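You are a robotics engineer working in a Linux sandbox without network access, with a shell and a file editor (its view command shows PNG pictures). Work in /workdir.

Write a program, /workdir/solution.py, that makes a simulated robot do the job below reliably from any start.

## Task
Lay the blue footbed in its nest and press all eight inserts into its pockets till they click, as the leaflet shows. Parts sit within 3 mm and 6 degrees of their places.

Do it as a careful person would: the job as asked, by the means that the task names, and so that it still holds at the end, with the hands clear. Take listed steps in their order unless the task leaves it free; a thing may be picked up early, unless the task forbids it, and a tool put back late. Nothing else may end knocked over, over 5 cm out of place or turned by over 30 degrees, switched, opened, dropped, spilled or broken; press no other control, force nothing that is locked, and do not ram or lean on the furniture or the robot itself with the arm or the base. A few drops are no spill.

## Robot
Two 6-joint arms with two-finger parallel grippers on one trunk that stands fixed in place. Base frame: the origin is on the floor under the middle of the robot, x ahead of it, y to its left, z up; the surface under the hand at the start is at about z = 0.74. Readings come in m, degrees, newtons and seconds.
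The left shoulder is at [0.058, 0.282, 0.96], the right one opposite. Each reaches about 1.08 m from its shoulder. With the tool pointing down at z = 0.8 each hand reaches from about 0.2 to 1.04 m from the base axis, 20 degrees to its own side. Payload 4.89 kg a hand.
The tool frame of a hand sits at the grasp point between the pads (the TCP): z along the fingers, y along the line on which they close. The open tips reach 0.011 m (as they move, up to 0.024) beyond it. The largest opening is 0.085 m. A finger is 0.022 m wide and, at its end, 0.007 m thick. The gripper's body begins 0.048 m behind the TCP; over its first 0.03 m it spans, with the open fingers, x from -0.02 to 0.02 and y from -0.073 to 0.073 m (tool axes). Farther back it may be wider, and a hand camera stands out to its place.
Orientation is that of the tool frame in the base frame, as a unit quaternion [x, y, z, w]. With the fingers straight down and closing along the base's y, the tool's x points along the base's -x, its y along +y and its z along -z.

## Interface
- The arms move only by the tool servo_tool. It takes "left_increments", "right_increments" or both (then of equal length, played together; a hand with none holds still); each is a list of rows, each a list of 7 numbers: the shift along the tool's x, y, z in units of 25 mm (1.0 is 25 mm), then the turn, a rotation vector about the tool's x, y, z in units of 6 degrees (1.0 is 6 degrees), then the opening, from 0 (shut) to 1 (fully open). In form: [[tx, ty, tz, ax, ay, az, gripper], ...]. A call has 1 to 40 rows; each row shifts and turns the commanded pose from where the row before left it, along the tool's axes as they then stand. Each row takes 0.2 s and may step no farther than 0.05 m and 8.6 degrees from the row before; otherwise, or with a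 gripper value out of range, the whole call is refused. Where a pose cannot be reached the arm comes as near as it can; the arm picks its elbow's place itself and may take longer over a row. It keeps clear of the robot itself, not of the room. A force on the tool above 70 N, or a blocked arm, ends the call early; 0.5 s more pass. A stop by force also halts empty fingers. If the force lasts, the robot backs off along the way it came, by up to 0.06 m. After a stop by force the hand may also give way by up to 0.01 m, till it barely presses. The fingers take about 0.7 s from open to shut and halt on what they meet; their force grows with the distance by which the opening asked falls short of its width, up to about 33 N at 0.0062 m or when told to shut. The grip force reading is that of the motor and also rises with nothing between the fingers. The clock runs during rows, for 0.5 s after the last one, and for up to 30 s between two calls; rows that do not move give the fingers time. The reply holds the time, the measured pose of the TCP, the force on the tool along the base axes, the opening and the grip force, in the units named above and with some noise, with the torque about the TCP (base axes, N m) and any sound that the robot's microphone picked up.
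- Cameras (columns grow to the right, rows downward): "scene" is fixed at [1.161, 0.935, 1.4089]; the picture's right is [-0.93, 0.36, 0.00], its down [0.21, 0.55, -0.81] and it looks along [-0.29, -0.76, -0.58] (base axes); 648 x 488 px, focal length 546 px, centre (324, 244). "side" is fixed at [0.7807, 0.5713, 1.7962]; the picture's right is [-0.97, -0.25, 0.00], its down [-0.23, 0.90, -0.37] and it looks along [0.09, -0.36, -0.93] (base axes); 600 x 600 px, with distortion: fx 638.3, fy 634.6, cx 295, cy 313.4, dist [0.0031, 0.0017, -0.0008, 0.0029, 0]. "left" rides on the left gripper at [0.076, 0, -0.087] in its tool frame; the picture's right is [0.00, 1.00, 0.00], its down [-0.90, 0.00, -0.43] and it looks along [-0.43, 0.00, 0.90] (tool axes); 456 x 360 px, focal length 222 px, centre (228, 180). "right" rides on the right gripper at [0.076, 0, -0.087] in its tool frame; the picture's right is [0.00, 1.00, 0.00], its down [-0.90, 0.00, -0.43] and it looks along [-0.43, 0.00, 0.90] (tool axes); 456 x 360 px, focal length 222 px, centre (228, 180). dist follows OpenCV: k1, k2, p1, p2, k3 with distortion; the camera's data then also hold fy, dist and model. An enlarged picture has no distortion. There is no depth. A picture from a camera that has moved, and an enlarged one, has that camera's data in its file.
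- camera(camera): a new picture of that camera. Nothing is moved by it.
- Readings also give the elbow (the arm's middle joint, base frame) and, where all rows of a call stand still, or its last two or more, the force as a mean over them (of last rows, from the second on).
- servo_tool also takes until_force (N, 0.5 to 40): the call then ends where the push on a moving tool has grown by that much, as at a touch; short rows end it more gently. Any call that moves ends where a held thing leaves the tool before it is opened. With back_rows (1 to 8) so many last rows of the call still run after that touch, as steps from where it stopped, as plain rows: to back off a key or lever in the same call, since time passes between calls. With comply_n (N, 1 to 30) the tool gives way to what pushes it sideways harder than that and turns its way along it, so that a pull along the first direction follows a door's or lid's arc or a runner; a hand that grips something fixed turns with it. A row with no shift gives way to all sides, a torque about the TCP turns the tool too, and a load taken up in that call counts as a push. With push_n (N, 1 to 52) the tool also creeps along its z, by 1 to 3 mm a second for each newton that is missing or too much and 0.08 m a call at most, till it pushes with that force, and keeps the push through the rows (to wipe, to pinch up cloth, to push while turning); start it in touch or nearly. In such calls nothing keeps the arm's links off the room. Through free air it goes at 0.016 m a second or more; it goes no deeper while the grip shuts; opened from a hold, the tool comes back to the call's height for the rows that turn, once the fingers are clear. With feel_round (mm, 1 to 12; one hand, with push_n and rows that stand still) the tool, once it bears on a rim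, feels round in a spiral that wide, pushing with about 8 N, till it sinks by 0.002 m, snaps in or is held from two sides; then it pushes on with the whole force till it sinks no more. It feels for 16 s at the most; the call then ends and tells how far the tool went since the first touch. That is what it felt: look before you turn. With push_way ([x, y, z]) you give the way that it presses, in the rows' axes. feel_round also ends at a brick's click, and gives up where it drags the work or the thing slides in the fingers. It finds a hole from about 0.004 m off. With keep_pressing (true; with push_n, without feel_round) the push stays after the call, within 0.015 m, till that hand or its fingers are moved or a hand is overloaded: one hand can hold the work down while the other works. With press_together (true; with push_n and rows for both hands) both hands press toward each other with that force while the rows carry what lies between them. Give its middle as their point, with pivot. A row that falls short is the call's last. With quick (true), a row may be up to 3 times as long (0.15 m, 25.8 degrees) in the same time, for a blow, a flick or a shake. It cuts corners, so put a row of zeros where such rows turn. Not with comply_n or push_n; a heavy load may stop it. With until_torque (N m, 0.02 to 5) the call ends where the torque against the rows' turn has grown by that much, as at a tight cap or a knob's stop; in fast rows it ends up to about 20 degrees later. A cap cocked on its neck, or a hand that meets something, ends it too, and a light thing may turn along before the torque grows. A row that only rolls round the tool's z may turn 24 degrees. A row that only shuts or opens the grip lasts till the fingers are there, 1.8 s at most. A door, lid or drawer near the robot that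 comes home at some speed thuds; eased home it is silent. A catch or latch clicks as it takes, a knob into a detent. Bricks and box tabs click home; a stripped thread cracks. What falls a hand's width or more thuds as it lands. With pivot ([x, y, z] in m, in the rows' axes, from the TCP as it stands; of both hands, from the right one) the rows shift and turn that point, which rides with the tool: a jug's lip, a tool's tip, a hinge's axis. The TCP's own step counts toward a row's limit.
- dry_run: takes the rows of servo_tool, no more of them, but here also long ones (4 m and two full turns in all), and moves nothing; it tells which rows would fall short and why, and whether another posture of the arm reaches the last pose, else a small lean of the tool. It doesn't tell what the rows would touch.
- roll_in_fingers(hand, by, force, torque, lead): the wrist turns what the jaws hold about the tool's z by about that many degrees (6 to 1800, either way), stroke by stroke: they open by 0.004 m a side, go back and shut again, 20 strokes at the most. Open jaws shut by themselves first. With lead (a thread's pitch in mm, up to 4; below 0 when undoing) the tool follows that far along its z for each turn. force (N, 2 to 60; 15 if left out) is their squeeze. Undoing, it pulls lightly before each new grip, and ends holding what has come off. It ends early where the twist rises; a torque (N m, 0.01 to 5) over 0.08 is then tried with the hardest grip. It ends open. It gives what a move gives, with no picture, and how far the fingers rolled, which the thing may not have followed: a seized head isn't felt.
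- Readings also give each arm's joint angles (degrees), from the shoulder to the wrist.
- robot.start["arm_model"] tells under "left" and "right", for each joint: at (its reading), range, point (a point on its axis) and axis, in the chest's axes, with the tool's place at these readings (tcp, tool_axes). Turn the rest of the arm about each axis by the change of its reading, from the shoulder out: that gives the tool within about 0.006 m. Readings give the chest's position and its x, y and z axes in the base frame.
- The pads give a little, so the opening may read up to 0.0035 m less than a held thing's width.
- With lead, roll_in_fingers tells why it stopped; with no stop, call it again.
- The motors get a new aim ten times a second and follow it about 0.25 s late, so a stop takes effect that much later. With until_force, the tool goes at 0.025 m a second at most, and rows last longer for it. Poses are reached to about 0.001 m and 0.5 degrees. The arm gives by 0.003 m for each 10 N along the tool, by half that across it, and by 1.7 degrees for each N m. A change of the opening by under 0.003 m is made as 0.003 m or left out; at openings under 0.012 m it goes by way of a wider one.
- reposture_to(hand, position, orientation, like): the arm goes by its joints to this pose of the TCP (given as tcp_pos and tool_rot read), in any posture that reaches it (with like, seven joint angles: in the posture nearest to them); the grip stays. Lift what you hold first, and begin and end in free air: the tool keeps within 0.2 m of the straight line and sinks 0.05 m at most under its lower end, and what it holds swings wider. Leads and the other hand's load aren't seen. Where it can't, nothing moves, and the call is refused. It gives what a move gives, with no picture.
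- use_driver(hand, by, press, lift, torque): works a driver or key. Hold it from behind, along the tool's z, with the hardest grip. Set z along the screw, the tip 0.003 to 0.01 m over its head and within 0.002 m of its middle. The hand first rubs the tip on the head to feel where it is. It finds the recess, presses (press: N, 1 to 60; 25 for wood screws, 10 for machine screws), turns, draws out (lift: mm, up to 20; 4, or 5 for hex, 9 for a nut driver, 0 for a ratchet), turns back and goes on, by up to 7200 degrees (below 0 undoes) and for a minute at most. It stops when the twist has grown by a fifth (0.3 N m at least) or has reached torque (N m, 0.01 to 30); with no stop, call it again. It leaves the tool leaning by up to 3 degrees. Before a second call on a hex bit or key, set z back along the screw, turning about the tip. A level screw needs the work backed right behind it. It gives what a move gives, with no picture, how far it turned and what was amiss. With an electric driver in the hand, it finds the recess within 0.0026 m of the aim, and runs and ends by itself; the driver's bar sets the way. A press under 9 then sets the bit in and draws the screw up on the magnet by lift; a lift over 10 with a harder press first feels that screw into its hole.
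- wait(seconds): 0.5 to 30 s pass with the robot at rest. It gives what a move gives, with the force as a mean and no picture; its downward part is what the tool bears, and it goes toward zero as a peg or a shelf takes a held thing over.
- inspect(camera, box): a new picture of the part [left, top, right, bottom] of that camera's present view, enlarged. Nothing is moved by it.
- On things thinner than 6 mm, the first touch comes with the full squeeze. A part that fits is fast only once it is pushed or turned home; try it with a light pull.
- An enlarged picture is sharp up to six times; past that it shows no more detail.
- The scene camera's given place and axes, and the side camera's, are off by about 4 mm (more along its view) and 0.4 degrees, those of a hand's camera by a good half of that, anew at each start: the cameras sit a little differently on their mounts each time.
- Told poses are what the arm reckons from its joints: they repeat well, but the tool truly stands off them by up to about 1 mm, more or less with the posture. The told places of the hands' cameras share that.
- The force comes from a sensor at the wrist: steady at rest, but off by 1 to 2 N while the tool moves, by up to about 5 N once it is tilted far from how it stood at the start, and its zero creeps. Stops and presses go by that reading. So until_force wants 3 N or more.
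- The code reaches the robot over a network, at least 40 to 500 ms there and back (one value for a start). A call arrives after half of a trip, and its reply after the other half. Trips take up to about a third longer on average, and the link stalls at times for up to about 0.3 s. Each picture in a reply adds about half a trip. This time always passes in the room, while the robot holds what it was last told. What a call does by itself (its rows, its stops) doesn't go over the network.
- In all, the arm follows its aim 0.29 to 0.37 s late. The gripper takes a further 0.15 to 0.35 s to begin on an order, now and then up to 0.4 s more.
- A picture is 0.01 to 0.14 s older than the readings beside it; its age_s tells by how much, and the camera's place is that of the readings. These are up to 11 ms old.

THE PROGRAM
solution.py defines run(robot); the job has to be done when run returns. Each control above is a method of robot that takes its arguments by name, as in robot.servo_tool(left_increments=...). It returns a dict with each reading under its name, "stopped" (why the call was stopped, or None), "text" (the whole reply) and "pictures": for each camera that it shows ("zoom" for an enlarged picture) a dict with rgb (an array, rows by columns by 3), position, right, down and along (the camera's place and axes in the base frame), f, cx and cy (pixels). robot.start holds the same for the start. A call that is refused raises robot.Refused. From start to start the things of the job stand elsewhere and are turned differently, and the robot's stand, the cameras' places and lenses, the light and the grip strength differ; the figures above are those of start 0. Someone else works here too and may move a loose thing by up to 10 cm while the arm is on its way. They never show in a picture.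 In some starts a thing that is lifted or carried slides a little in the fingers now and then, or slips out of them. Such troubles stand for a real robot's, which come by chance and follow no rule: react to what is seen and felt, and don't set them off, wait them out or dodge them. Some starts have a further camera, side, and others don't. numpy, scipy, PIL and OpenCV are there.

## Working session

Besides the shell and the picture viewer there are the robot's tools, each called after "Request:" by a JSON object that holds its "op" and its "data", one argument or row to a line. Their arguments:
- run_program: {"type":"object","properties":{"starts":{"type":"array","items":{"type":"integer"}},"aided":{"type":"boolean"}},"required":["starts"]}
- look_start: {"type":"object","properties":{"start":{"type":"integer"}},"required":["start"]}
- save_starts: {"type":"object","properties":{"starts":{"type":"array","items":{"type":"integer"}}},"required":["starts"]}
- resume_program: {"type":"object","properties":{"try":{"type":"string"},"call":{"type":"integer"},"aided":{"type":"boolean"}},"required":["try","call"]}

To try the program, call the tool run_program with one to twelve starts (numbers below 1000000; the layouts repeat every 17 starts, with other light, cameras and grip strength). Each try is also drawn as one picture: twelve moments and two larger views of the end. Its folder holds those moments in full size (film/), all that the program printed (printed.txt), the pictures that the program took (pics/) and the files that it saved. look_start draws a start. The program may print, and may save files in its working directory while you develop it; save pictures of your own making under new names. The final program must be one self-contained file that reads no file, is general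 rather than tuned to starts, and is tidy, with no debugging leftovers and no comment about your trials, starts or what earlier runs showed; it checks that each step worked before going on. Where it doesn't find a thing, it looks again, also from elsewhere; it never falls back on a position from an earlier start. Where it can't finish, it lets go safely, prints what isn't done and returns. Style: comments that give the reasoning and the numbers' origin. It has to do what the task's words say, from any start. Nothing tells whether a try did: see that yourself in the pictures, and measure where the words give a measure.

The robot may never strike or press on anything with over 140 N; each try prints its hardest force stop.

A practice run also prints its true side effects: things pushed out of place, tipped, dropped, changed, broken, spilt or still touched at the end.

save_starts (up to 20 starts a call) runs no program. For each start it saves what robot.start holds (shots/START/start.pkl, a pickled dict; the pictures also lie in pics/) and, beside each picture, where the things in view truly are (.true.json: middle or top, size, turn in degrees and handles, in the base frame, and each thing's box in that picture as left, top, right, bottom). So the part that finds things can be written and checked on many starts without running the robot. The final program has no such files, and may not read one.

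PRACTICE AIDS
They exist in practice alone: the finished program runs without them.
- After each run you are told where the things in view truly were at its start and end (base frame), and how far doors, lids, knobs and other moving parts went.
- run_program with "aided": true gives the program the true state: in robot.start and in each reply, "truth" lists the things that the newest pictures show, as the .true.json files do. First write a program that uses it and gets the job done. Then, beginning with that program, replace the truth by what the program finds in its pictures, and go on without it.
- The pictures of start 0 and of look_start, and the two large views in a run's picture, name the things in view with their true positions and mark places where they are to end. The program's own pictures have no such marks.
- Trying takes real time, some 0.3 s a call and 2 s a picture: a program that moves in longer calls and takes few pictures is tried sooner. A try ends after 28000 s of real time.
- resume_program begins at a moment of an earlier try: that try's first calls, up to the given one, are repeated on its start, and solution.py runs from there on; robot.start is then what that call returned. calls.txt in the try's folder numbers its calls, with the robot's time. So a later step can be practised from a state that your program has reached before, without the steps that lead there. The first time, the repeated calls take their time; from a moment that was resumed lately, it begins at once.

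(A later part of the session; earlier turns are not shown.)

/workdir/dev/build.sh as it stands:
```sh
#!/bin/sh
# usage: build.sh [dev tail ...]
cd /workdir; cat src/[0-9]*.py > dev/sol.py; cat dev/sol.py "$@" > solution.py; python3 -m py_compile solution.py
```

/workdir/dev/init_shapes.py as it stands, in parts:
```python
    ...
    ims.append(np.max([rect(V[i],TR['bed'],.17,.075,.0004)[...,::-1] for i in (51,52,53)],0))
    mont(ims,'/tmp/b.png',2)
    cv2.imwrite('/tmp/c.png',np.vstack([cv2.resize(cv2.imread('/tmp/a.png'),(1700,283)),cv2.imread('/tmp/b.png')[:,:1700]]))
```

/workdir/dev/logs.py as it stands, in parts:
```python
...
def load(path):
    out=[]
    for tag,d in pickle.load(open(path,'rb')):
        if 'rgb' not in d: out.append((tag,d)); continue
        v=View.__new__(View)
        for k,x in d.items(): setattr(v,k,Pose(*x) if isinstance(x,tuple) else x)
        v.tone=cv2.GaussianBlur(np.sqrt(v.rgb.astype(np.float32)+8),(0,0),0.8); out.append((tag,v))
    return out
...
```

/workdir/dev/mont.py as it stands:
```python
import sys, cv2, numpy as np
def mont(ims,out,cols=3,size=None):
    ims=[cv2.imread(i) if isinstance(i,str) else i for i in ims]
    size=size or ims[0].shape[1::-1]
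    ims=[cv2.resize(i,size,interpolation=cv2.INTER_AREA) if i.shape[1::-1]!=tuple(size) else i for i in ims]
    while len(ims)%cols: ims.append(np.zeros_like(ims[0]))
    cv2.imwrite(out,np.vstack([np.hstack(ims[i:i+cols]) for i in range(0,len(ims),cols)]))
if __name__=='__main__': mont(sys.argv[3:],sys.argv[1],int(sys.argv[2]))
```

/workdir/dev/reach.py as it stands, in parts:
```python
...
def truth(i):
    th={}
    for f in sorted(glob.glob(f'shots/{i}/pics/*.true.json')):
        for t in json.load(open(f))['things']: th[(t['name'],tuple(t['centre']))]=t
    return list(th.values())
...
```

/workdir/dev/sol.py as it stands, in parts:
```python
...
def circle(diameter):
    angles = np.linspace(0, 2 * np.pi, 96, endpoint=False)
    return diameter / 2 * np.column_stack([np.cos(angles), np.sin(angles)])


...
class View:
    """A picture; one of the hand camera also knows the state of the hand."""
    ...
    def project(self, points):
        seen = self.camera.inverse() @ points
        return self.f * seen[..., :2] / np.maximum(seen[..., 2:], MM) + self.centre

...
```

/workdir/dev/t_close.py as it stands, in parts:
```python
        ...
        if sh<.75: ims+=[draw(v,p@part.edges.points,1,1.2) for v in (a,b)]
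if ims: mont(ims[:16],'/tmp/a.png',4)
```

View /workdir/start0/pics/000_side.png

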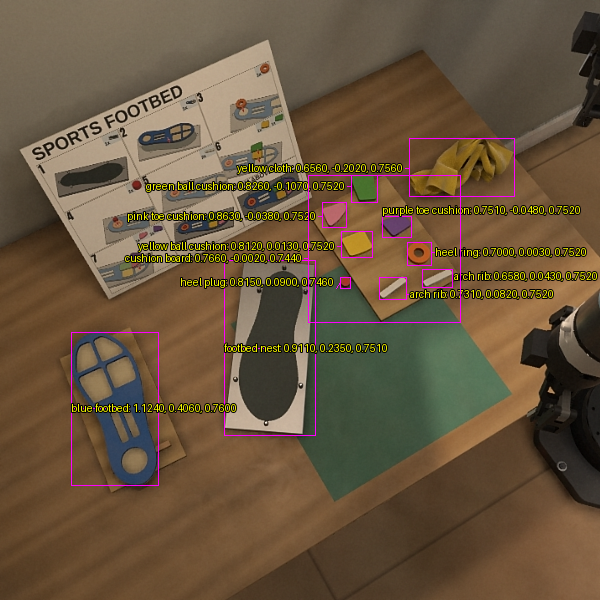

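View /workdir/start0/pics/000_scene.png

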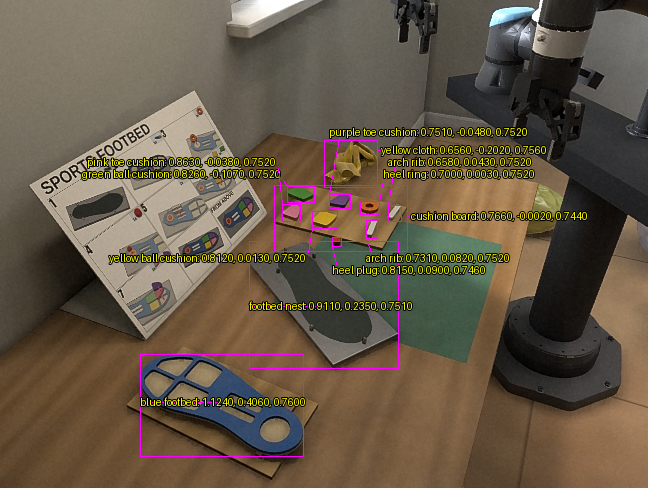

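```bash
cd /workdir && python3 dev/reach.py; cat dev/base.py; python3 - <<'E'
import sys; sys.path.insert(0,'dev')
from reach import truth
names={}
for i in range(17):
    for t in truth(i): names.setdefault(t['name'],[]).append(i)
print({k:len(v) for k,v in names.items()})
for i in (0,1,2,3,4):
  for t in truth(i):
    if t['name'] not in ('heel ring','heel plug','arch rib') and 'cushion' not in t['name']: print(i,{k:v for k,v in t.items() if k not in('box','own_corners')})
E
```

```text
0 bed yaw -48.0 across [42, None, None] rim 22 | nest 100.0 [0, 0, 0, 0, 0, 0] [('green ', 3), ('pink t', 1)]
1 bed yaw -68.0 across [None, None, None] rim 22 | nest 140.0 [0, 0, 0, 0, 0, 0] []
2 bed yaw -53.0 across [38, 56, None] rim 19 | nest 166.0 [8, 0, 0, 0, 0, 0] [('green ', 6), ('heel p', 9)]
3 bed yaw -17.0 across [15, 23, 30] rim 13 | nest 117.0 [3, 0, 0, 0, 0, 0] [('pink t', 1)]
4 bed yaw -57.0 across [None, None, None] rim 27 | nest -135.0 [0, 0, 0, 0, 0, 0] []
5 bed yaw -69.0 across [None, None, None] rim 20 | nest -32.0 [0, 0, 0, 0, 4, 2] [('green ', 5)]
6 bed yaw -52.0 across [27, 36, 46] rim 15 | nest -79.0 [0, 0, 0, 0, 0, 0] [('green ', 3), ('yellow', 4)]
7 bed yaw -16.0 across [3, 10, 16] rim 3 | nest -35.0 [0, 0, 0, 0, 0, 0] []
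8 bed yaw -63.0 across [None, None, None] rim 27 | nest -65.0 [0, 0, 0, 0, 0, 0] [('pink t', 3)]
9 bed yaw -23.0 across [4, 11, 17] rim 3 | nest -76.0 [0, 0, 0, 0, 0, 0] []
10 bed yaw -49.0 across [16, 24, 31] rim 10 | nest -132.0 [0, 0, 0, 0, 0, 0] []
11 bed yaw -59.0 across [None, None, None] rim 22 | nest 139.0 [0, 0, 0, 0, 0, 0] []
12 bed yaw -26.0 across [18, 27, 35] rim 15 | nest -140.0 [8, 0, 0, 0, 0, 0] [('yellow', 3)]
13 bed yaw -41.0 across [29, 40, None] rim 20 | nest -52.0 [0, 0, 0, 0, 1, 0] []
14 bed yaw -30.0 across [12, 19, 26] rim 9 | nest 152.0 [6, 0, 0, 0, 0, 0] []
15 bed yaw -46.0 across [None, None, None] rim 25 | nest -134.0 [3, 0, 0, 0, 0, 0] []
16 bed yaw -32.0 across [14, 22, 29] rim 11 | nest -47.0 [0, 0, 0, 0, 7, 3] [('heel r', 6)]
import numpy as np, cv2, pickle
from scipy.spatial.transform import Rotation as Rot
def unit(v): v=np.asarray(v,float); return v/np.linalg.norm(v)
def rotv(v): return Rot.from_rotvec(v).as_matrix()
def rz(a): return rotv([0,0,a])
DOWN=np.diag([-1.,1,-1])
def tool(yaw,lean=0.):
    """yaw 0: camera toward the robot (-x). lean>0: fingers point away from camera side"""
    return rz(np.radians(yaw))@rotv([0,-np.radians(lean),0])@DOWN
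def tip(w): return 0.011+np.sqrt(0.0575**2-(0.037-(0.085-w)/2)**2)-0.044
class H:
    def __init__(s,robot,side='left'):
        s.r=robot; s.side=side; s.take(robot.start); s.g=s.opening/0.085; s.g=min(1,s.g); s.log=[]
    def take(s,r):
        s.last=r
        if s.side+'_tcp_pos' in r:
            s.p=np.array(r[s.side+'_tcp_pos']); s.R=Rot.from_quat(r[s.side+'_tool_rot']).as_matrix()
            s.opening=r[s.side+'_opening']; s.F=np.array(r[s.side+'_wrist_force']); s.q=r[s.side+'_joint angles']
        return r
    def rows(s,p0,R0,p,R,step=0.03,turn=7):
        rv=Rot.from_matrix(R0.T@R).as_rotvec()
        n=int(max(1,np.ceil(np.linalg.norm(p-p0)/step),np.ceil(np.degrees(np.linalg.norm(rv))/turn)))
        out=[];Rc=R0
        for i in range(n):
            out.append([*(Rc.T@(p-p0)/n/0.025),*(np.degrees(rv)/n/6),s.g]); Rc=Rc@rotv(rv/n)
        return out
    def servo(s,rows,**k):
        return s.take(s.r.servo_tool(**{s.side+'_increments':[[float(x) for x in r] for r in rows]},**k))
    def go(s,p,R=None,step=0.03,still=1,**k):
        p=np.array(p,float); R=s.R if R is None else R
        rows=s.rows(s.p,s.R,p,R,step)+[[0]*6+[s.g]]*still
        for i in range(0,len(rows),40): r=s.servo(rows[i:i+40],**k)
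        print('go t=%.1f'%r['time'],p.round(4),'err mm',((s.p-p)*1e3).round(2),'deg',np.degrees(Rot.from_matrix(s.R@R.T).as_rotvec()).round(2),'q',s.q,'F',s.F,r['stopped'],list(r.get('pictures',{})))
        return r
    def grip(s,w,n=4):
        s.g=w/0.085; r=s.servo([[0]*6+[s.g]]*n); print('grip',w,s.opening,r[s.side+'_grip_force'],s.F,r['stopped']); return r
    def pic(s,box=None,tag=''):
        r=s.r.camera(camera=s.side) if box is None else s.r.inspect(camera=s.side,box=[float(b) for b in box])
        c=r['pictures'][s.side if box is None else 'zoom']
        s.log.append(dict(c,p=s.p,R=s.R,opening=s.opening,tag=tag)); return c
    def zoom(s,X,rad,tag=''):
        C=s.p+s.R@[0.076,0,-0.087]; M=s.R@np.array([[0,1,0],[-0.9028,0,-0.43],[-0.43,0,0.9028]]).T
        v=M.T@(np.array(X)-C); u=222.5*v[:2]/v[2]+[228,180]; h=max(30,222.5*rad/v[2]); w=h*456/360
        return s.pic([max(0,u[0]-w),max(0,u[1]-h),min(456,u[0]+w),min(360,u[1]+h)],tag)
    def save(s,name='log.pkl'): pickle.dump(s.log,open(name,'wb'))
def ik(p,R,side='left'):
    sg=1 if side=='left' else -1
    b=np.array([0.06,0.42*sg,0.96]); z=R[:,2]; d=np.array(p)-0.242*z-b
    phi=np.arctan2(d[1],d[0])+sg*np.arcsin(0.1341/np.hypot(d[0],d[1]))
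    u=np.array([np.cos(phi),np.sin(phi),0]); n=np.array([-u[1],u[0],0])
    a=-unit(np.cross(n,z)); P=d-0.1*a; r,h=P@u,P[2]; L=np.hypot(r,h)
    c=(L*L-0.425**2-0.392**2)/(2*0.425*0.392)
    q6=np.arctan2(R[:,1]@-a,R[:,0]@-a)
    return L,np.degrees([-sg*phi,np.arccos(np.clip(c,-1,1)),q6])
{'footbed nest': 17, 'blue footbed': 17, 'heel ring': 17, 'arch rib': 34, 'green ball cushion': 17, 'yellow ball cushion': 17, 'purple toe cushion': 17, 'pink toe cushion': 17, 'heel plug': 17, 'yellow cloth': 17, 'cushion board': 17}
0 {'name': 'footbed nest', 'centre': [0.911, 0.235, 0.751], 'size': [0.31, 0.13, 0.023], 'yaw': 100.0, 'tilt': 0, 'foot_top_z': [0.74, 0.763]}
0 {'name': 'blue footbed', 'centre': [1.124, 0.406, 0.76], 'size': [0.275, 0.101, 0.009], 'yaw': -48.0, 'tilt': 0, 'foot_top_z': [0.756, 0.765]}
0 {'name': 'yellow cloth', 'centre': [0.656, -0.202, 0.756], 'corners': [[0.561, -0.271, 0.741], [0.625, -0.282, 0.744], [0.749, -0.148, 0.765], [0.716, -0.115, 0.761]], 'top_z': 0.796, 'lies_open': 0.23}
1 {'name': 'footbed nest', 'centre': [0.778, 0.281, 0.751], 'size': [0.31, 0.13, 0.023], 'yaw': 140.0, 'tilt': 0, 'foot_top_z': [0.74, 0.763]}
1 {'name': 'blue footbed', 'centre': [1.079, 0.482, 0.76], 'size': [0.275, 0.101, 0.009], 'yaw': -68.0, 'tilt': 0, 'foot_top_z': [0.756, 0.765]}
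1 {'name': 'yellow cloth', 'centre': [0.585, -0.131, 0.756], 'corners': [[0.491, -0.2, 0.741], [0.555, -0.212, 0.744], [0.678, -0.077, 0.765], [0.645, -0.045, 0.761]], 'top_z': 0.796, 'lies_open': 0.23}
2 {'name': 'footbed nest', 'centre': [0.892, 0.221, 0.751], 'size': [0.31, 0.13, 0.023], 'yaw': 166.0, 'tilt': 0, 'foot_top_z': [0.74, 0.763]}
2 {'name': 'blue footbed', 'centre': [1.107, 0.361, 0.76], 'size': [0.275, 0.101, 0.009], 'yaw': -53.0, 'tilt': 0, 'foot_top_z': [0.756, 0.765]}
2 {'name': 'yellow cloth', 'centre': [0.621, -0.237, 0.756], 'corners': [[0.526, -0.306, 0.741], [0.59, -0.318, 0.744], [0.714, -0.183, 0.765], [0.681, -0.151, 0.761]], 'top_z': 0.796, 'lies_open': 0.23}
3 {'name': 'footbed nest', 'centre': [0.906, 0.204, 0.751], 'size': [0.31, 0.13, 0.023], 'yaw': 117.0, 'tilt': 0, 'foot_top_z': [0.74, 0.763]}
3 {'name': 'blue footbed', 'centre': [1.122, 0.411, 0.76], 'size': [0.275, 0.101, 0.009], 'yaw': -17.0, 'tilt': 0, 'foot_top_z': [0.756, 0.765]}
3 {'name': 'yellow cloth', 'centre': [0.656, -0.202, 0.756], 'corners': [[0.561, -0.271, 0.741], [0.625, -0.282, 0.744], [0.749, -0.148, 0.765], [0.716, -0.115, 0.761]], 'top_z': 0.796, 'lies_open': 0.23}
4 {'name': 'footbed nest', 'centre': [0.861, 0.284, 0.751], 'size': [0.31, 0.13, 0.023], 'yaw': -135.0, 'tilt': 0, 'foot_top_z': [0.74, 0.763]}
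4 {'name': 'blue footbed', 'centre': [1.116, 0.471, 0.76], 'size': [0.275, 0.101, 0.009], 'yaw': -57.0, 'tilt': 0, 'foot_top_z': [0.756, 0.765]}
4 {'name': 'yellow cloth', 'centre': [0.585, -0.131, 0.756], 'corners': [[0.491, -0.2, 0.741], [0.555, -0.212, 0.744], [0.678, -0.077, 0.765], [0.645, -0.045, 0.761]], 'top_z': 0.796, 'lies_open': 0.23}
```

```bash
cd /workdir && dev/build.sh && cat > dev/tops.py <<'E'
from logs import *
from mont import mont
ims=[]
for s in range(17):
    st=pickle.load(open(f'/workdir/shots/{s}/start.pkl','rb')); p=st['pictures']; v=View(p['side'] if 'side' in p else p['scene'])
    r,c=np.indices((330,400)); P=np.stack([1.35-r*0.003,0.8-c*0.003,0*r+0.745],-1)
    im=cv2.remap(v.rgb,np.float32(v.project(P)),None,cv2.INTER_LINEAR)[...,::-1]; im=np.clip(im*1.3,0,255).astype('uint8').copy()
    for x in np.arange(0.4,1.4,0.2):
        for y in np.arange(-0.2,0.8,0.2): cv2.circle(im,(int((0.8-y)/0.003),int((1.35-x)/0.003)),1,(255,255,255),-1)
    cv2.putText(im,str(s),(5,20),0,0.7,(0,255,255),2); ims.append(im)
mont(ims[:9],'/tmp/a.png',3); mont(ims[9:],'/tmp/b.png',3)
E
cd dev && python3 tops.py
```

```text
(no output)
```

View /tmp/a.png

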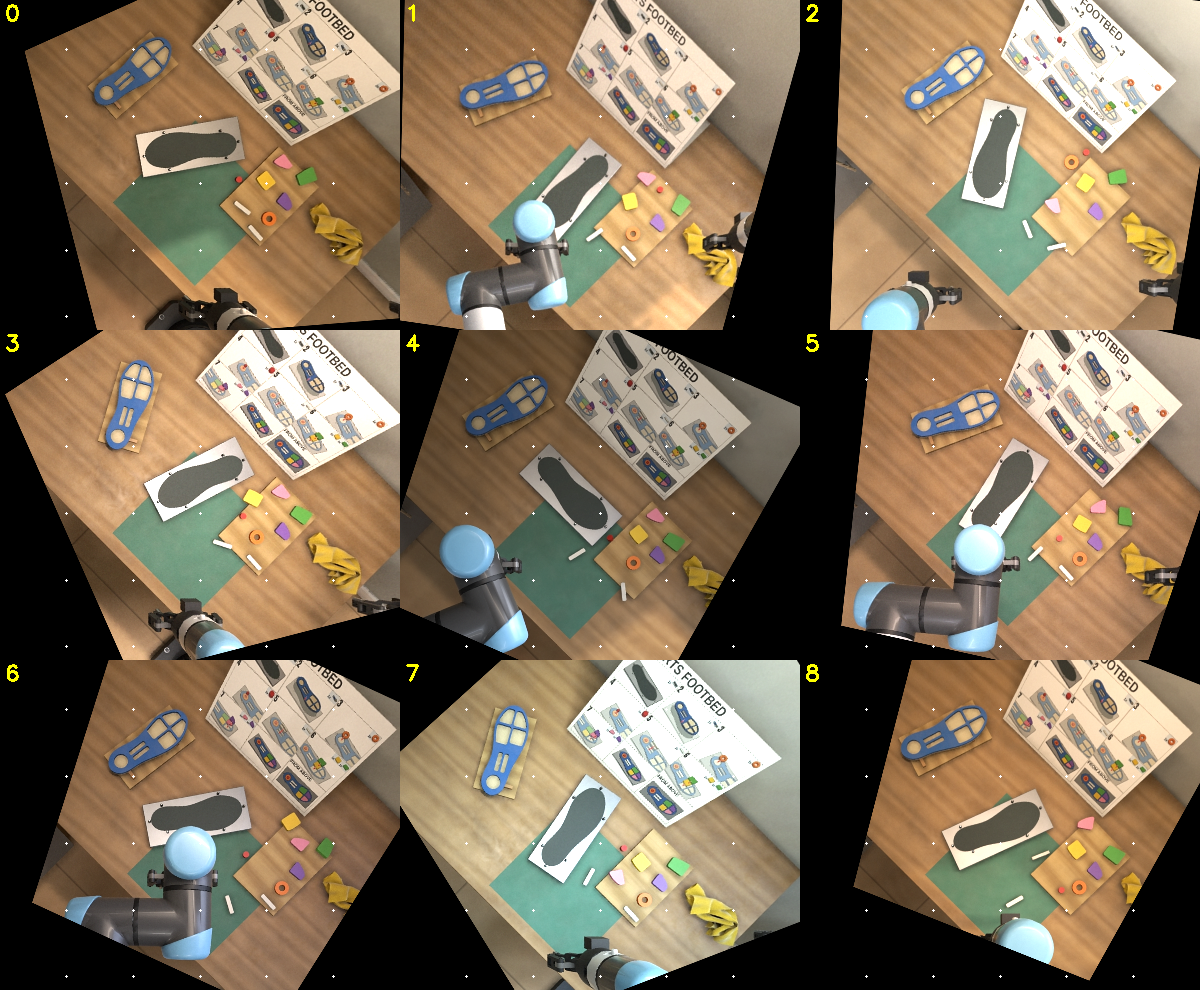

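View /tmp/b.png

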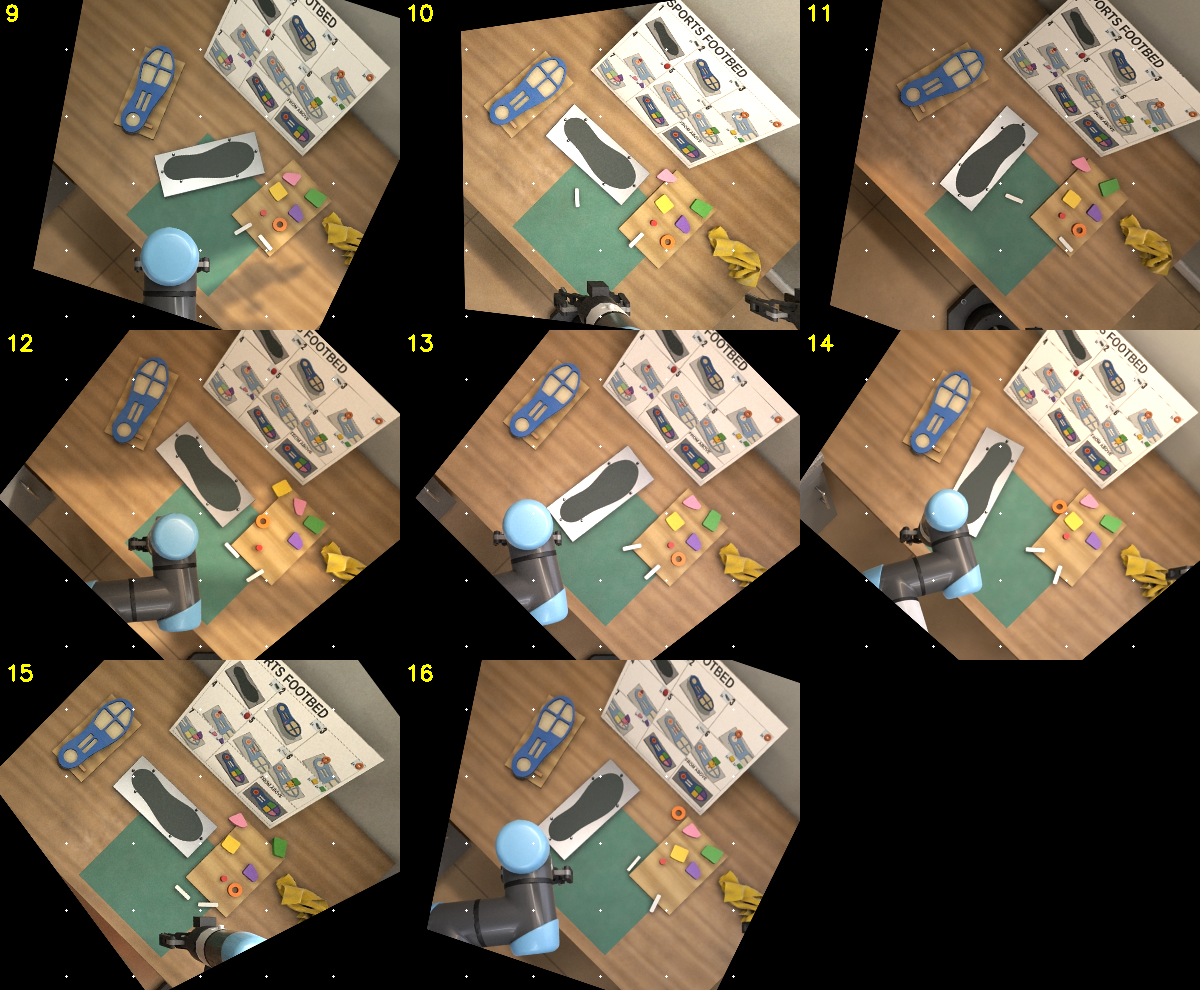

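```bash
cd /workdir && cut -c1-260 runs/010_start0/printed.txt | head -60; grep -n -A32 "^touch" runs/009_start0/printed.txt | cut -c1-250 | head -45; head -c 1500 runs/010_start0/calls.txt; python3 -c "
import pickle; s=pickle.load(open('shots/0/start.pkl','rb')); print(s.keys())"
```

```text
resync [ 0.00549287  0.06681426 -0.0009    ] [-1.97860249e+00 -1.05274015e-02 -8.26223697e+01]
resync [-0.0738168   0.02195159 -0.0008    ] [-20.93740882   6.70909819 176.11857039]
resync [0.02021176 0.02772579 0.        ] [ -0.20465416  -0.14330039 -81.93395807]
resync [-0.05909791 -0.01713688 -0.0003    ] [-22.38994879   5.44963071 176.67807212]
resync [0.02003538 0.01966521 0.0002    ] [  0.14200704  -0.20280707 -77.4527418 ]
resync [-0.0596743  -0.02529746  0.0002    ] [  22.84412967   -4.24063135 -176.00142056]
resync [-1.04047227e-02 -9.39048141e-02  1.00000000e-04] [-0.32912495  0.39223584 92.4322796 ]
resync [ 1.73860264e-02  2.77007819e-02 -1.00000000e-04] [ -0.30170799  -0.21125821 -73.43648309]
resync [-0.06202365 -0.01726188 -0.0002    ] [  22.47575563   -3.16743556 -171.95664206]
resync [-1.36540729e-02 -8.53692405e-02 -1.00000000e-04] [-0.38432965  0.86100924 97.13390975]
bed [0.91312758 0.23402289 0.76122842] 100.25063129084762 0.37389327762449664 0.5832164006814639
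== heel ring
resync [-0.001   0.0013 -0.0001] [-0.15263589 -0.20578652  0.07696667]
part [0.7013 0.002  0.7572] -0.0 0.51 0.78
down z 775.6 err [-0.1 -0.7 -0. ] [-0.1  0.1 -0.3] F [0.  0.  0.3] op 0.0554 0.1 []
shut 3 z 775.9 err [-0.1 -0.6  0.3] [-0.1  0.1 -0.3] F [ 0.03 -0.08  0.21] op 0.0394 2.4 []
shut 6 z 776.1 err [-0.1 -0.6  0.5] [-0.1  0.1 -0.3] F [ 0.03 -0.09  0.21] op 0.0374 11.0 []
shut 41 z 776.6 err [ 0.3 -0.3  1. ] [ 0.   0.1 -0.3] F [ 0.04 -0.11  0.44] op 0.0343 30.4 []
relax z 776.4 err [ 0.1 -0.5  0.8] [-0.1  0.2 -0.3] F [0.18 0.   0.43] op 0.0378 8.4 []
in hand [-1.8  -0.2   2.17] [-0.32 -2.59  0.  ] 0.74
rim z 792.9 err [ 0.2  0.2 -0. ] [-0.1 -0.1 -0.2] F [ 0.1 -0.1  0. ] op 0.0398 13.9 []
in z 789.0 err [ 0.1 -0.1  1.1] [0.1 0.3 0.3] F [0.2 0.  2.8] op 0.0398 14.0 []
   top above home 3.1
open z 788.1 err [ 0.1 -0.2  0.2] [0.1 0.3 0.3] F [0.1  0.01 0.95] op 0.046 0.1 []
released [-0.27 -0.82  4.07] [ 5.98  9.86 -0.  ] 0.8
touch 788.7 z 793.0 err [ 0.1 -0.3  0.1] [0.1 0.4 0.2] F [ 0.  -0.1  1.6] op 0.0242 0.2 ['stopped in row 6 (left hand): the force on the tool changed by as much as was asked; the c']
  push z 792.9 err [ 0.1 -0.3  2. ] [0.1 0.3 0.2] F [0.1 0.1 3.4] op 0.0242 0.2 []
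  push z 792.7 err [ 0.4 -0.3  3.8] [-0.   0.3  0.2] F [-0.3  0.3  6.9] op 0.0242 0.4 []
  push z 788.3 err [ 0.1 -0.4  1.4] [ 0.3 -0.3  0.2] F [0.2 0.1 2.5] op 0.0242 0.1 ['heard: snap']
  push z 788.2 err [ 0.1 -0.4  3.3] [ 0.3 -0.2  0.2] F [-0.4  0.4  5.9] op 0.0242 0.1 []
  push z 788.2 err [ 0.1 -0.4  5.3] [ 0.3 -0.3  0.2] F [-1.2  0.4  9.3] op 0.0242 0.0 []
  push z 788.2 err [ 0.2 -0.4  7.3] [ 0.3 -0.3  0.2] F [-1.8  0.6 12.6] op 0.0242 0.1 []
  push z 788.1 err [ 0.2 -0.5  9.2] [ 0.3 -0.3  0.2] F [-3.   0.9 16. ] op 0.0242 0.9 []
  push z 788.1 err [ 0.2 -0.6 11.2] [ 0.3 -0.3  0.2] F [-3.9  1.  19.4] op 0.0246 0.7 []
  push z 788.1 err [ 0.2 -0.7 13.2] [ 0.4 -0.3  0.2] F [-4.7  1.1 22.7] op 0.0246 1.8 []
  push z 788.0 err [ 0.2 -0.8 15.1] [ 0.4 -0.3  0.2] F [-5.4  1.1 26.1] op 0.025 2.1 []
pressed [ 0.19 -0.74  0.02] [ 0.33  0.28 -0.  ] 0.84
== heel plug
part [0.8163 0.0892 0.7525] -0.0 0.75 0.75
down z 772.1 err [ 0.2  0.3 -0.4] [-0.  -0.1 -0.3] F [0.2 0.3 0.5] op 0.032 0.2 []
shut 3 z 772.5 err [0.1 0.2 0. ] [ 0.   0.  -0.3] F [0.18 0.36 0.34] op 0.0172 8.5 []
shut 6 z 772.5 err [0.2 0.2 0. ] [ 0.   0.  -0.3] F [0.09 0.27 0.35] op 0.0172 17.9 []
shut 9 z 772.5 err [0.1 0.2 0. ] [ 0.   0.  -0.3] F [0.18 0.29 0.29] op 0.0172 32.7 []
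relax z 772.5 err [0.1 0.2 0. ] [ 0.   0.  -0.3] F [0.14 0.29 0.29] op 0.0172 14.7 []
in hand [0.15 0.72 0.3 ] [ 0.02 -0.85 -0.  ] 0.96
rim z 794.9 err [ 0.2 -0.4  0. ] [-0.1 -0.2 -0. ] F [ 0.  -0.5  0.6] op 0.0175 20.2 []
in z 790.0 err [ 0.1 -0.5  0.1] [ 0.2  0.2 -0.1] F [0.1 0.3 0.6] op 0.0175 20.1 []
   top above home 2.1
open z 790.0 err [ 0.1 -0.6  0.1] [ 0.1  0.2 -0.1] F [ 0.   -0.15  0.53] op 0.0226 0.1 []
released [ 0.31 -1.18 -0.11] [0.36 0.27 0.  ] 0.94
touch 791.8 z 792.2 err [ 0.4 -0.1  0. ] [ 0.1  0.3 -0.1] F [-0.1 -0.1  1.4] op 0.0 22.9 ['stopped in row 8 (left hand): the force on the tool changed by as much as was asked; the c']
  push z 792.1 err [ 0.4 -0.2  1.9] [ 0.1  0.2 -0.1] F [-0.6  0.1  3.7] op 0.0 23.2 []
  push z 792.0 err [ 0.6 -0.2  3.8] [ 0.1  0.2 -0.1] F [-1.   0.2  7.1] op 0.0 22.5 []
  push z 791.9 err [ 0.8 -0.3  5.7] [ 0.2  0.1 -0.1] F [-1.5  0.4 10.8] op 0.0 23.2 []
  push z 791.9 err [ 0.8 -0.3  7.7] [ 0.  -0.  -0.1] F [-0.4 -0.2 13.1] op 0.0 22.6 []
  push z 791.0 err [ 0.6 -0.   8.8] [ 0.2  0.1 -0.1] F [-3.1  0.8 16. ] op 0.0 23.0 ['heard: snap']
  push z 790.9 err [ 0.7 -0.  10.7] [ 0.2  0.1 -0.1] F [-3.8  1.1 19.5] op 0.0 22.6 []
  push z 790.9 err [ 0.8 -0.  12.7] [ 0.2  0.1 -0.1] F [-4.8  1.4 23. ] op 0.0 23.0 []
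  push z 790.9 err [ 0.9 -0.  14.7] [ 0.2  0.1 -0.1] F [-5.4  1.5 26.4] op 0.0 23.3 []
  push z 790.9 err [ 0.8 -0.  16.7] [ 0.1 -0.  -0.1] F [-3.8  0.7 28.6] op 0.0 22.9 []
2:touch t 20.3 p [910.7 234.8 776.1] err [0. 0. 0.] [0. 0. 0.] F [-0.1 -0.2  1.2] op 0.0 stopped in row 13 (left hand): the force on the tool changed by as much as was asked; the commanded pose now lies on the row's line, as far along as the tool got
3-time: 20.3
4-left_tcp_pos: [0.9107, 0.2348, 0.7761]
5-left_tool_rot: [-0.002, 1.0, 0.002, -0.001]
6-left_wrist_force: [-0.1, -0.2, 1.2]
7-left_ft_torque: [0.0, 0.0, 0.04]
8-left_opening: 0.0
9-left_grip_force: 27.1
10-left_joint angles: [3.5, 65.5, 0.0, 41.9, 107.4, 90.2, 3.7]
11-left_elbow: [0.446, 0.389, 1.1359]
12-right_tcp_pos: [0.3599, -0.3592, 1.0797]
13-right_tool_rot: [0.0, 1.0, 0.0, 0.0]
14-right_wrist_force: [0.3, 0.2, 0.2]
15-right_ft_torque: [0.01, 0.04, 0.05]
16-right_opening: 0.085
17-right_grip_force: 0.0
18-right_joint angles: [-14.5, -30.7, 0.0, 121.2, 90.5, 90.0, -14.5]
19-right_elbow: [-0.1482, -0.3589, 1.325]
20-left joints allow a turn about the tool's z of: [170.0, -170.0]
21-chest position: [-0.0, -0.0, 0.96]
22-chest axes: [[1.0, 0.0, 0.0], [0.0, 1.0, 0.0], [0.0, 0.0, 1.0]]
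23-stopped in row 13 (left hand): the force on the tool changed by as much as was asked; the commanded pose now lies on the row's line, as far along as the tool got
24-rest t 21.4 p [910.8 234.8 776.1] err [0.1 0.  0. ] [ 0.  -0.1 -0. ] F [-0.04 -0.1   0.61] op 0.0 None []
25-rest t 22.4 p [910.8 234.8 776.1] err [0.1 0.  0. ] [ 0.  -0.1 -0. ] F [ 0.01 -0.15  0.54] op 0.0 None []
26-down t 24.6 p [910.8 234.8 776.1] err [0.1 0.  1. ] [ 0.  -0.1 -0. ] F [ 0.02 -0.05  3.03] op 0.0 None []
27-down t 26.8 p [910.8 234.8 776.1] err [0.1 0.  2.1] [ 0.  -0.1 -0. ] F [-0.62  0.08  4.9 ] op 0.0 None []
28-down t 28.9 p [910.8 234.8 776.1] err [0.1 0.  3.1] [ 0.  -0.1 -0. ] F [-1.17  0.19  6.68] op 0.0 None []
29-up t 31.1 p [910.8 234.8 776.1] err [0.1 0.  2.1] [ 0.  -0.1 -0. ] F [-0.6   0.12  5.  ] op 0.0 None []
30-up t 33.3 p [910.8 234.8 776.1] err [0.1 0.  1. ] [ 0.  -0.1 -0. ] F [-0.08  0.01  3.23] op 0.0 None []
31-up t 35.4 p [910.8 234.8 776.1] err [0.1 0.  0. ] [ 0.  -0.1 -0. ] F [ 0.03 -0.08  0.73] op 0.0 None []
32-up t 37.6 p [911.  234.7 777.1] err [ 0.3 -0.1 -0. ] [ 0.  -0.1 -0. ] F [0.07 0.24 0.45] op 0.0 None []
33-up t 39.7 p [910.9 234.5 778.1] err [ 0.2 -0.3 -0.1] [ 0.  -0.1 -0. ] F [0.19 0.02 0.01] op 0.0 None []
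34-top t 40.8 p [910.8 234.8 784.6] err [-0.2 -0.2 -0.1] [-0.3 -0.2 -0.2] F [-0.1 -0.2 -0.3] op 0.0 None []
35:touch t 42.8 p [910.5 234.9 776.1] err [0. 0. 0.] [0. 0. 0.] F [-0.1  0.   0.7] op 0.0 stopped in row 7 (left hand): the force on the tool changed by as much as was asked; the commanded pose now lies on the row's line, as far along as the tool got
36-rest t 43.8 p [910.5 234.9 776.1] err [0. 0. 0.] [0. 0. 0.] F [-0.12  0.02  0.46] op 0.0 None []
37-top t 44.9 p [911.9 235.6 784.5] err [ 0.9  0.6 -0.2] [-0.1  0.3 -0.2] F [ 0.1 -0.1 -0.1] op 0.0 None []
38:touch t 46.9 p [912.  235.4 776.2] err [0. 0. 0.] [0. 0. 0.] F [ 0.1 -0.1  0.6] op 0.0 stopped in row 7 (left hand): the force on the tool changed by as much as was asked; the commanded pose now lies on the row's line, as far along as the tool got
39-rest t 48.0 p [912.  235.4 776.2] err [0. 0. 0.] [0. 0. 0.] F [0.25 0.11 0.21] op 0.0 None []
40-top t 49.0 p [910.1 234.8 784.3] err [-0.9 -0.2 -0.4] [ 0.2 -0.3  0.3] F [ 0.1 -0.1 -0.2] op 0.0 None []
41-[0.91193986 0.23471081 0.7525    ] 99.94880979072845 9.529731798616917e-05 [-1.31368001  0.60239117 -3.0114376 ] [-0.08903171 -0.04120453 -0.03174241]
42-bed [1.12608507 0.40568081 0.76461244] -48.93409553763556 0.13378628246111202 0.8603055470547689
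43-at rim t 56.6 p [1062.8  516.5  787.9] err [-2.   1.2  1.4] [ 0.2 -0.2  0.3] F [ 0.5 -0.2 -0.2] op 0.03 None []
44-shut t 58.1 p [1062.7  516.5  787.8] err [-2.1  1.2  1.3] [ 0.2 -0.2  0.3] F [ 0.35 -0.01 -0.21] op 0.014 None []
45-lifted t 59.9 p [1062.7  516.3  808.3] err [-2.1  1.   1.8] [ 0.2 -0.2  0.3] F [ 0.4 -0.1 -1.4] op 0.0113 None []
46-held [-4.51633601  2.00148394 -1.68867202] -49.156834342294 6.548374297895209 0.3645843155125374
1 2.5 s servo_tool
2 5.8 s servo_tool
3 5.8 s camera
4 9.3 s servo_tool
5 9.4 s camera
6 12.7 s servo_tool
7 12.7 s camera
8 16.1 s servo_tool
9 17.1 s servo_tool
10 20.3 s servo_tool
11 21.4 s servo_tool
12 22.4 s servo_tool
13 23.5 s servo_tool
14 24.6 s servo_tool
15 25.7 s servo_tool
16 26.8 s servo_tool
17 27.9 s servo_tool
18 28.9 s servo_tool
19 30.0 s servo_tool
20 31.1 s servo_tool
21 32.2 s servo_tool
22 33.3 s servo_tool
23 34.3 s servo_tool
24 35.4 s servo_tool
25 36.5 s servo_tool
26 37.6 s servo_tool
27 38.6 s servo_tool
28 39.7 s servo_tool
29 40.8 s servo_tool
30 42.8 s servo_tool
31 43.8 s servo_tool
32 44.9 s servo_tool
33 46.9 s servo_tool
34 48.0 s servo_tool
35 49.0 s servo_tool
36 50.4 s servo_tool
37 52.9 s servo_tool
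38 52.9 s camera
39 54.5 s servo_tool
40 56.6 s servo_tool
41 58.1 s servo_tool
42 59.9 s servo_tool
43 60.0 s camera
44 65.7 s servo_tool
45 67.4 s servo_tool
46 69.9 s servo_tool
47 71.3 s servo_tool
48 72.8 s servo_tool
49 75.3 s servo_tool
50 75.3 s camera
51 77.1 s servo_tool
52 79.2 s servo_tool
53 81.7 s servo_tool
54 83.7 s servo_tool
55 83.8 s camera
56 88.9 s servo_tool
57 89.0 s camera
58 90.1 s servo_tool
59 92.0 s servo_tool
60 93.5 s servo_tool
61 95.1 s servo_tool
62 95.2 s camera
63 98.3 s servo_tool
64 99.2 s servo_tool
65 99.2 s inspect
66 100.2 s servo_tool
67 106.2 s servo_tool
68 106.3 s inspect
69 109.8 s servo_tool
70 109.9 s inspect
71 113.4 s servo_tool
72 114.3 s servo_tool
73 114.3 s inspect
74 115.2 s servo_tooldict_keys(['stopped', 'text', 'time', 'left_tcp_pos', 'left_tool_rot', 'left_wrist_force', 'left_ft_torque', 'left_opening', 'left_grip_force', 'left_joint angles', 'left_elbow', 'right_tcp_pos', 'right_tool_rot', 'right_wrist_force', 'right_ft_torque', 'right_opening', 'right_grip_force', 'right_joint angles', 'right_elbow', 'chest position', 'chest axes', 'pictures', 'arm_model'])
```

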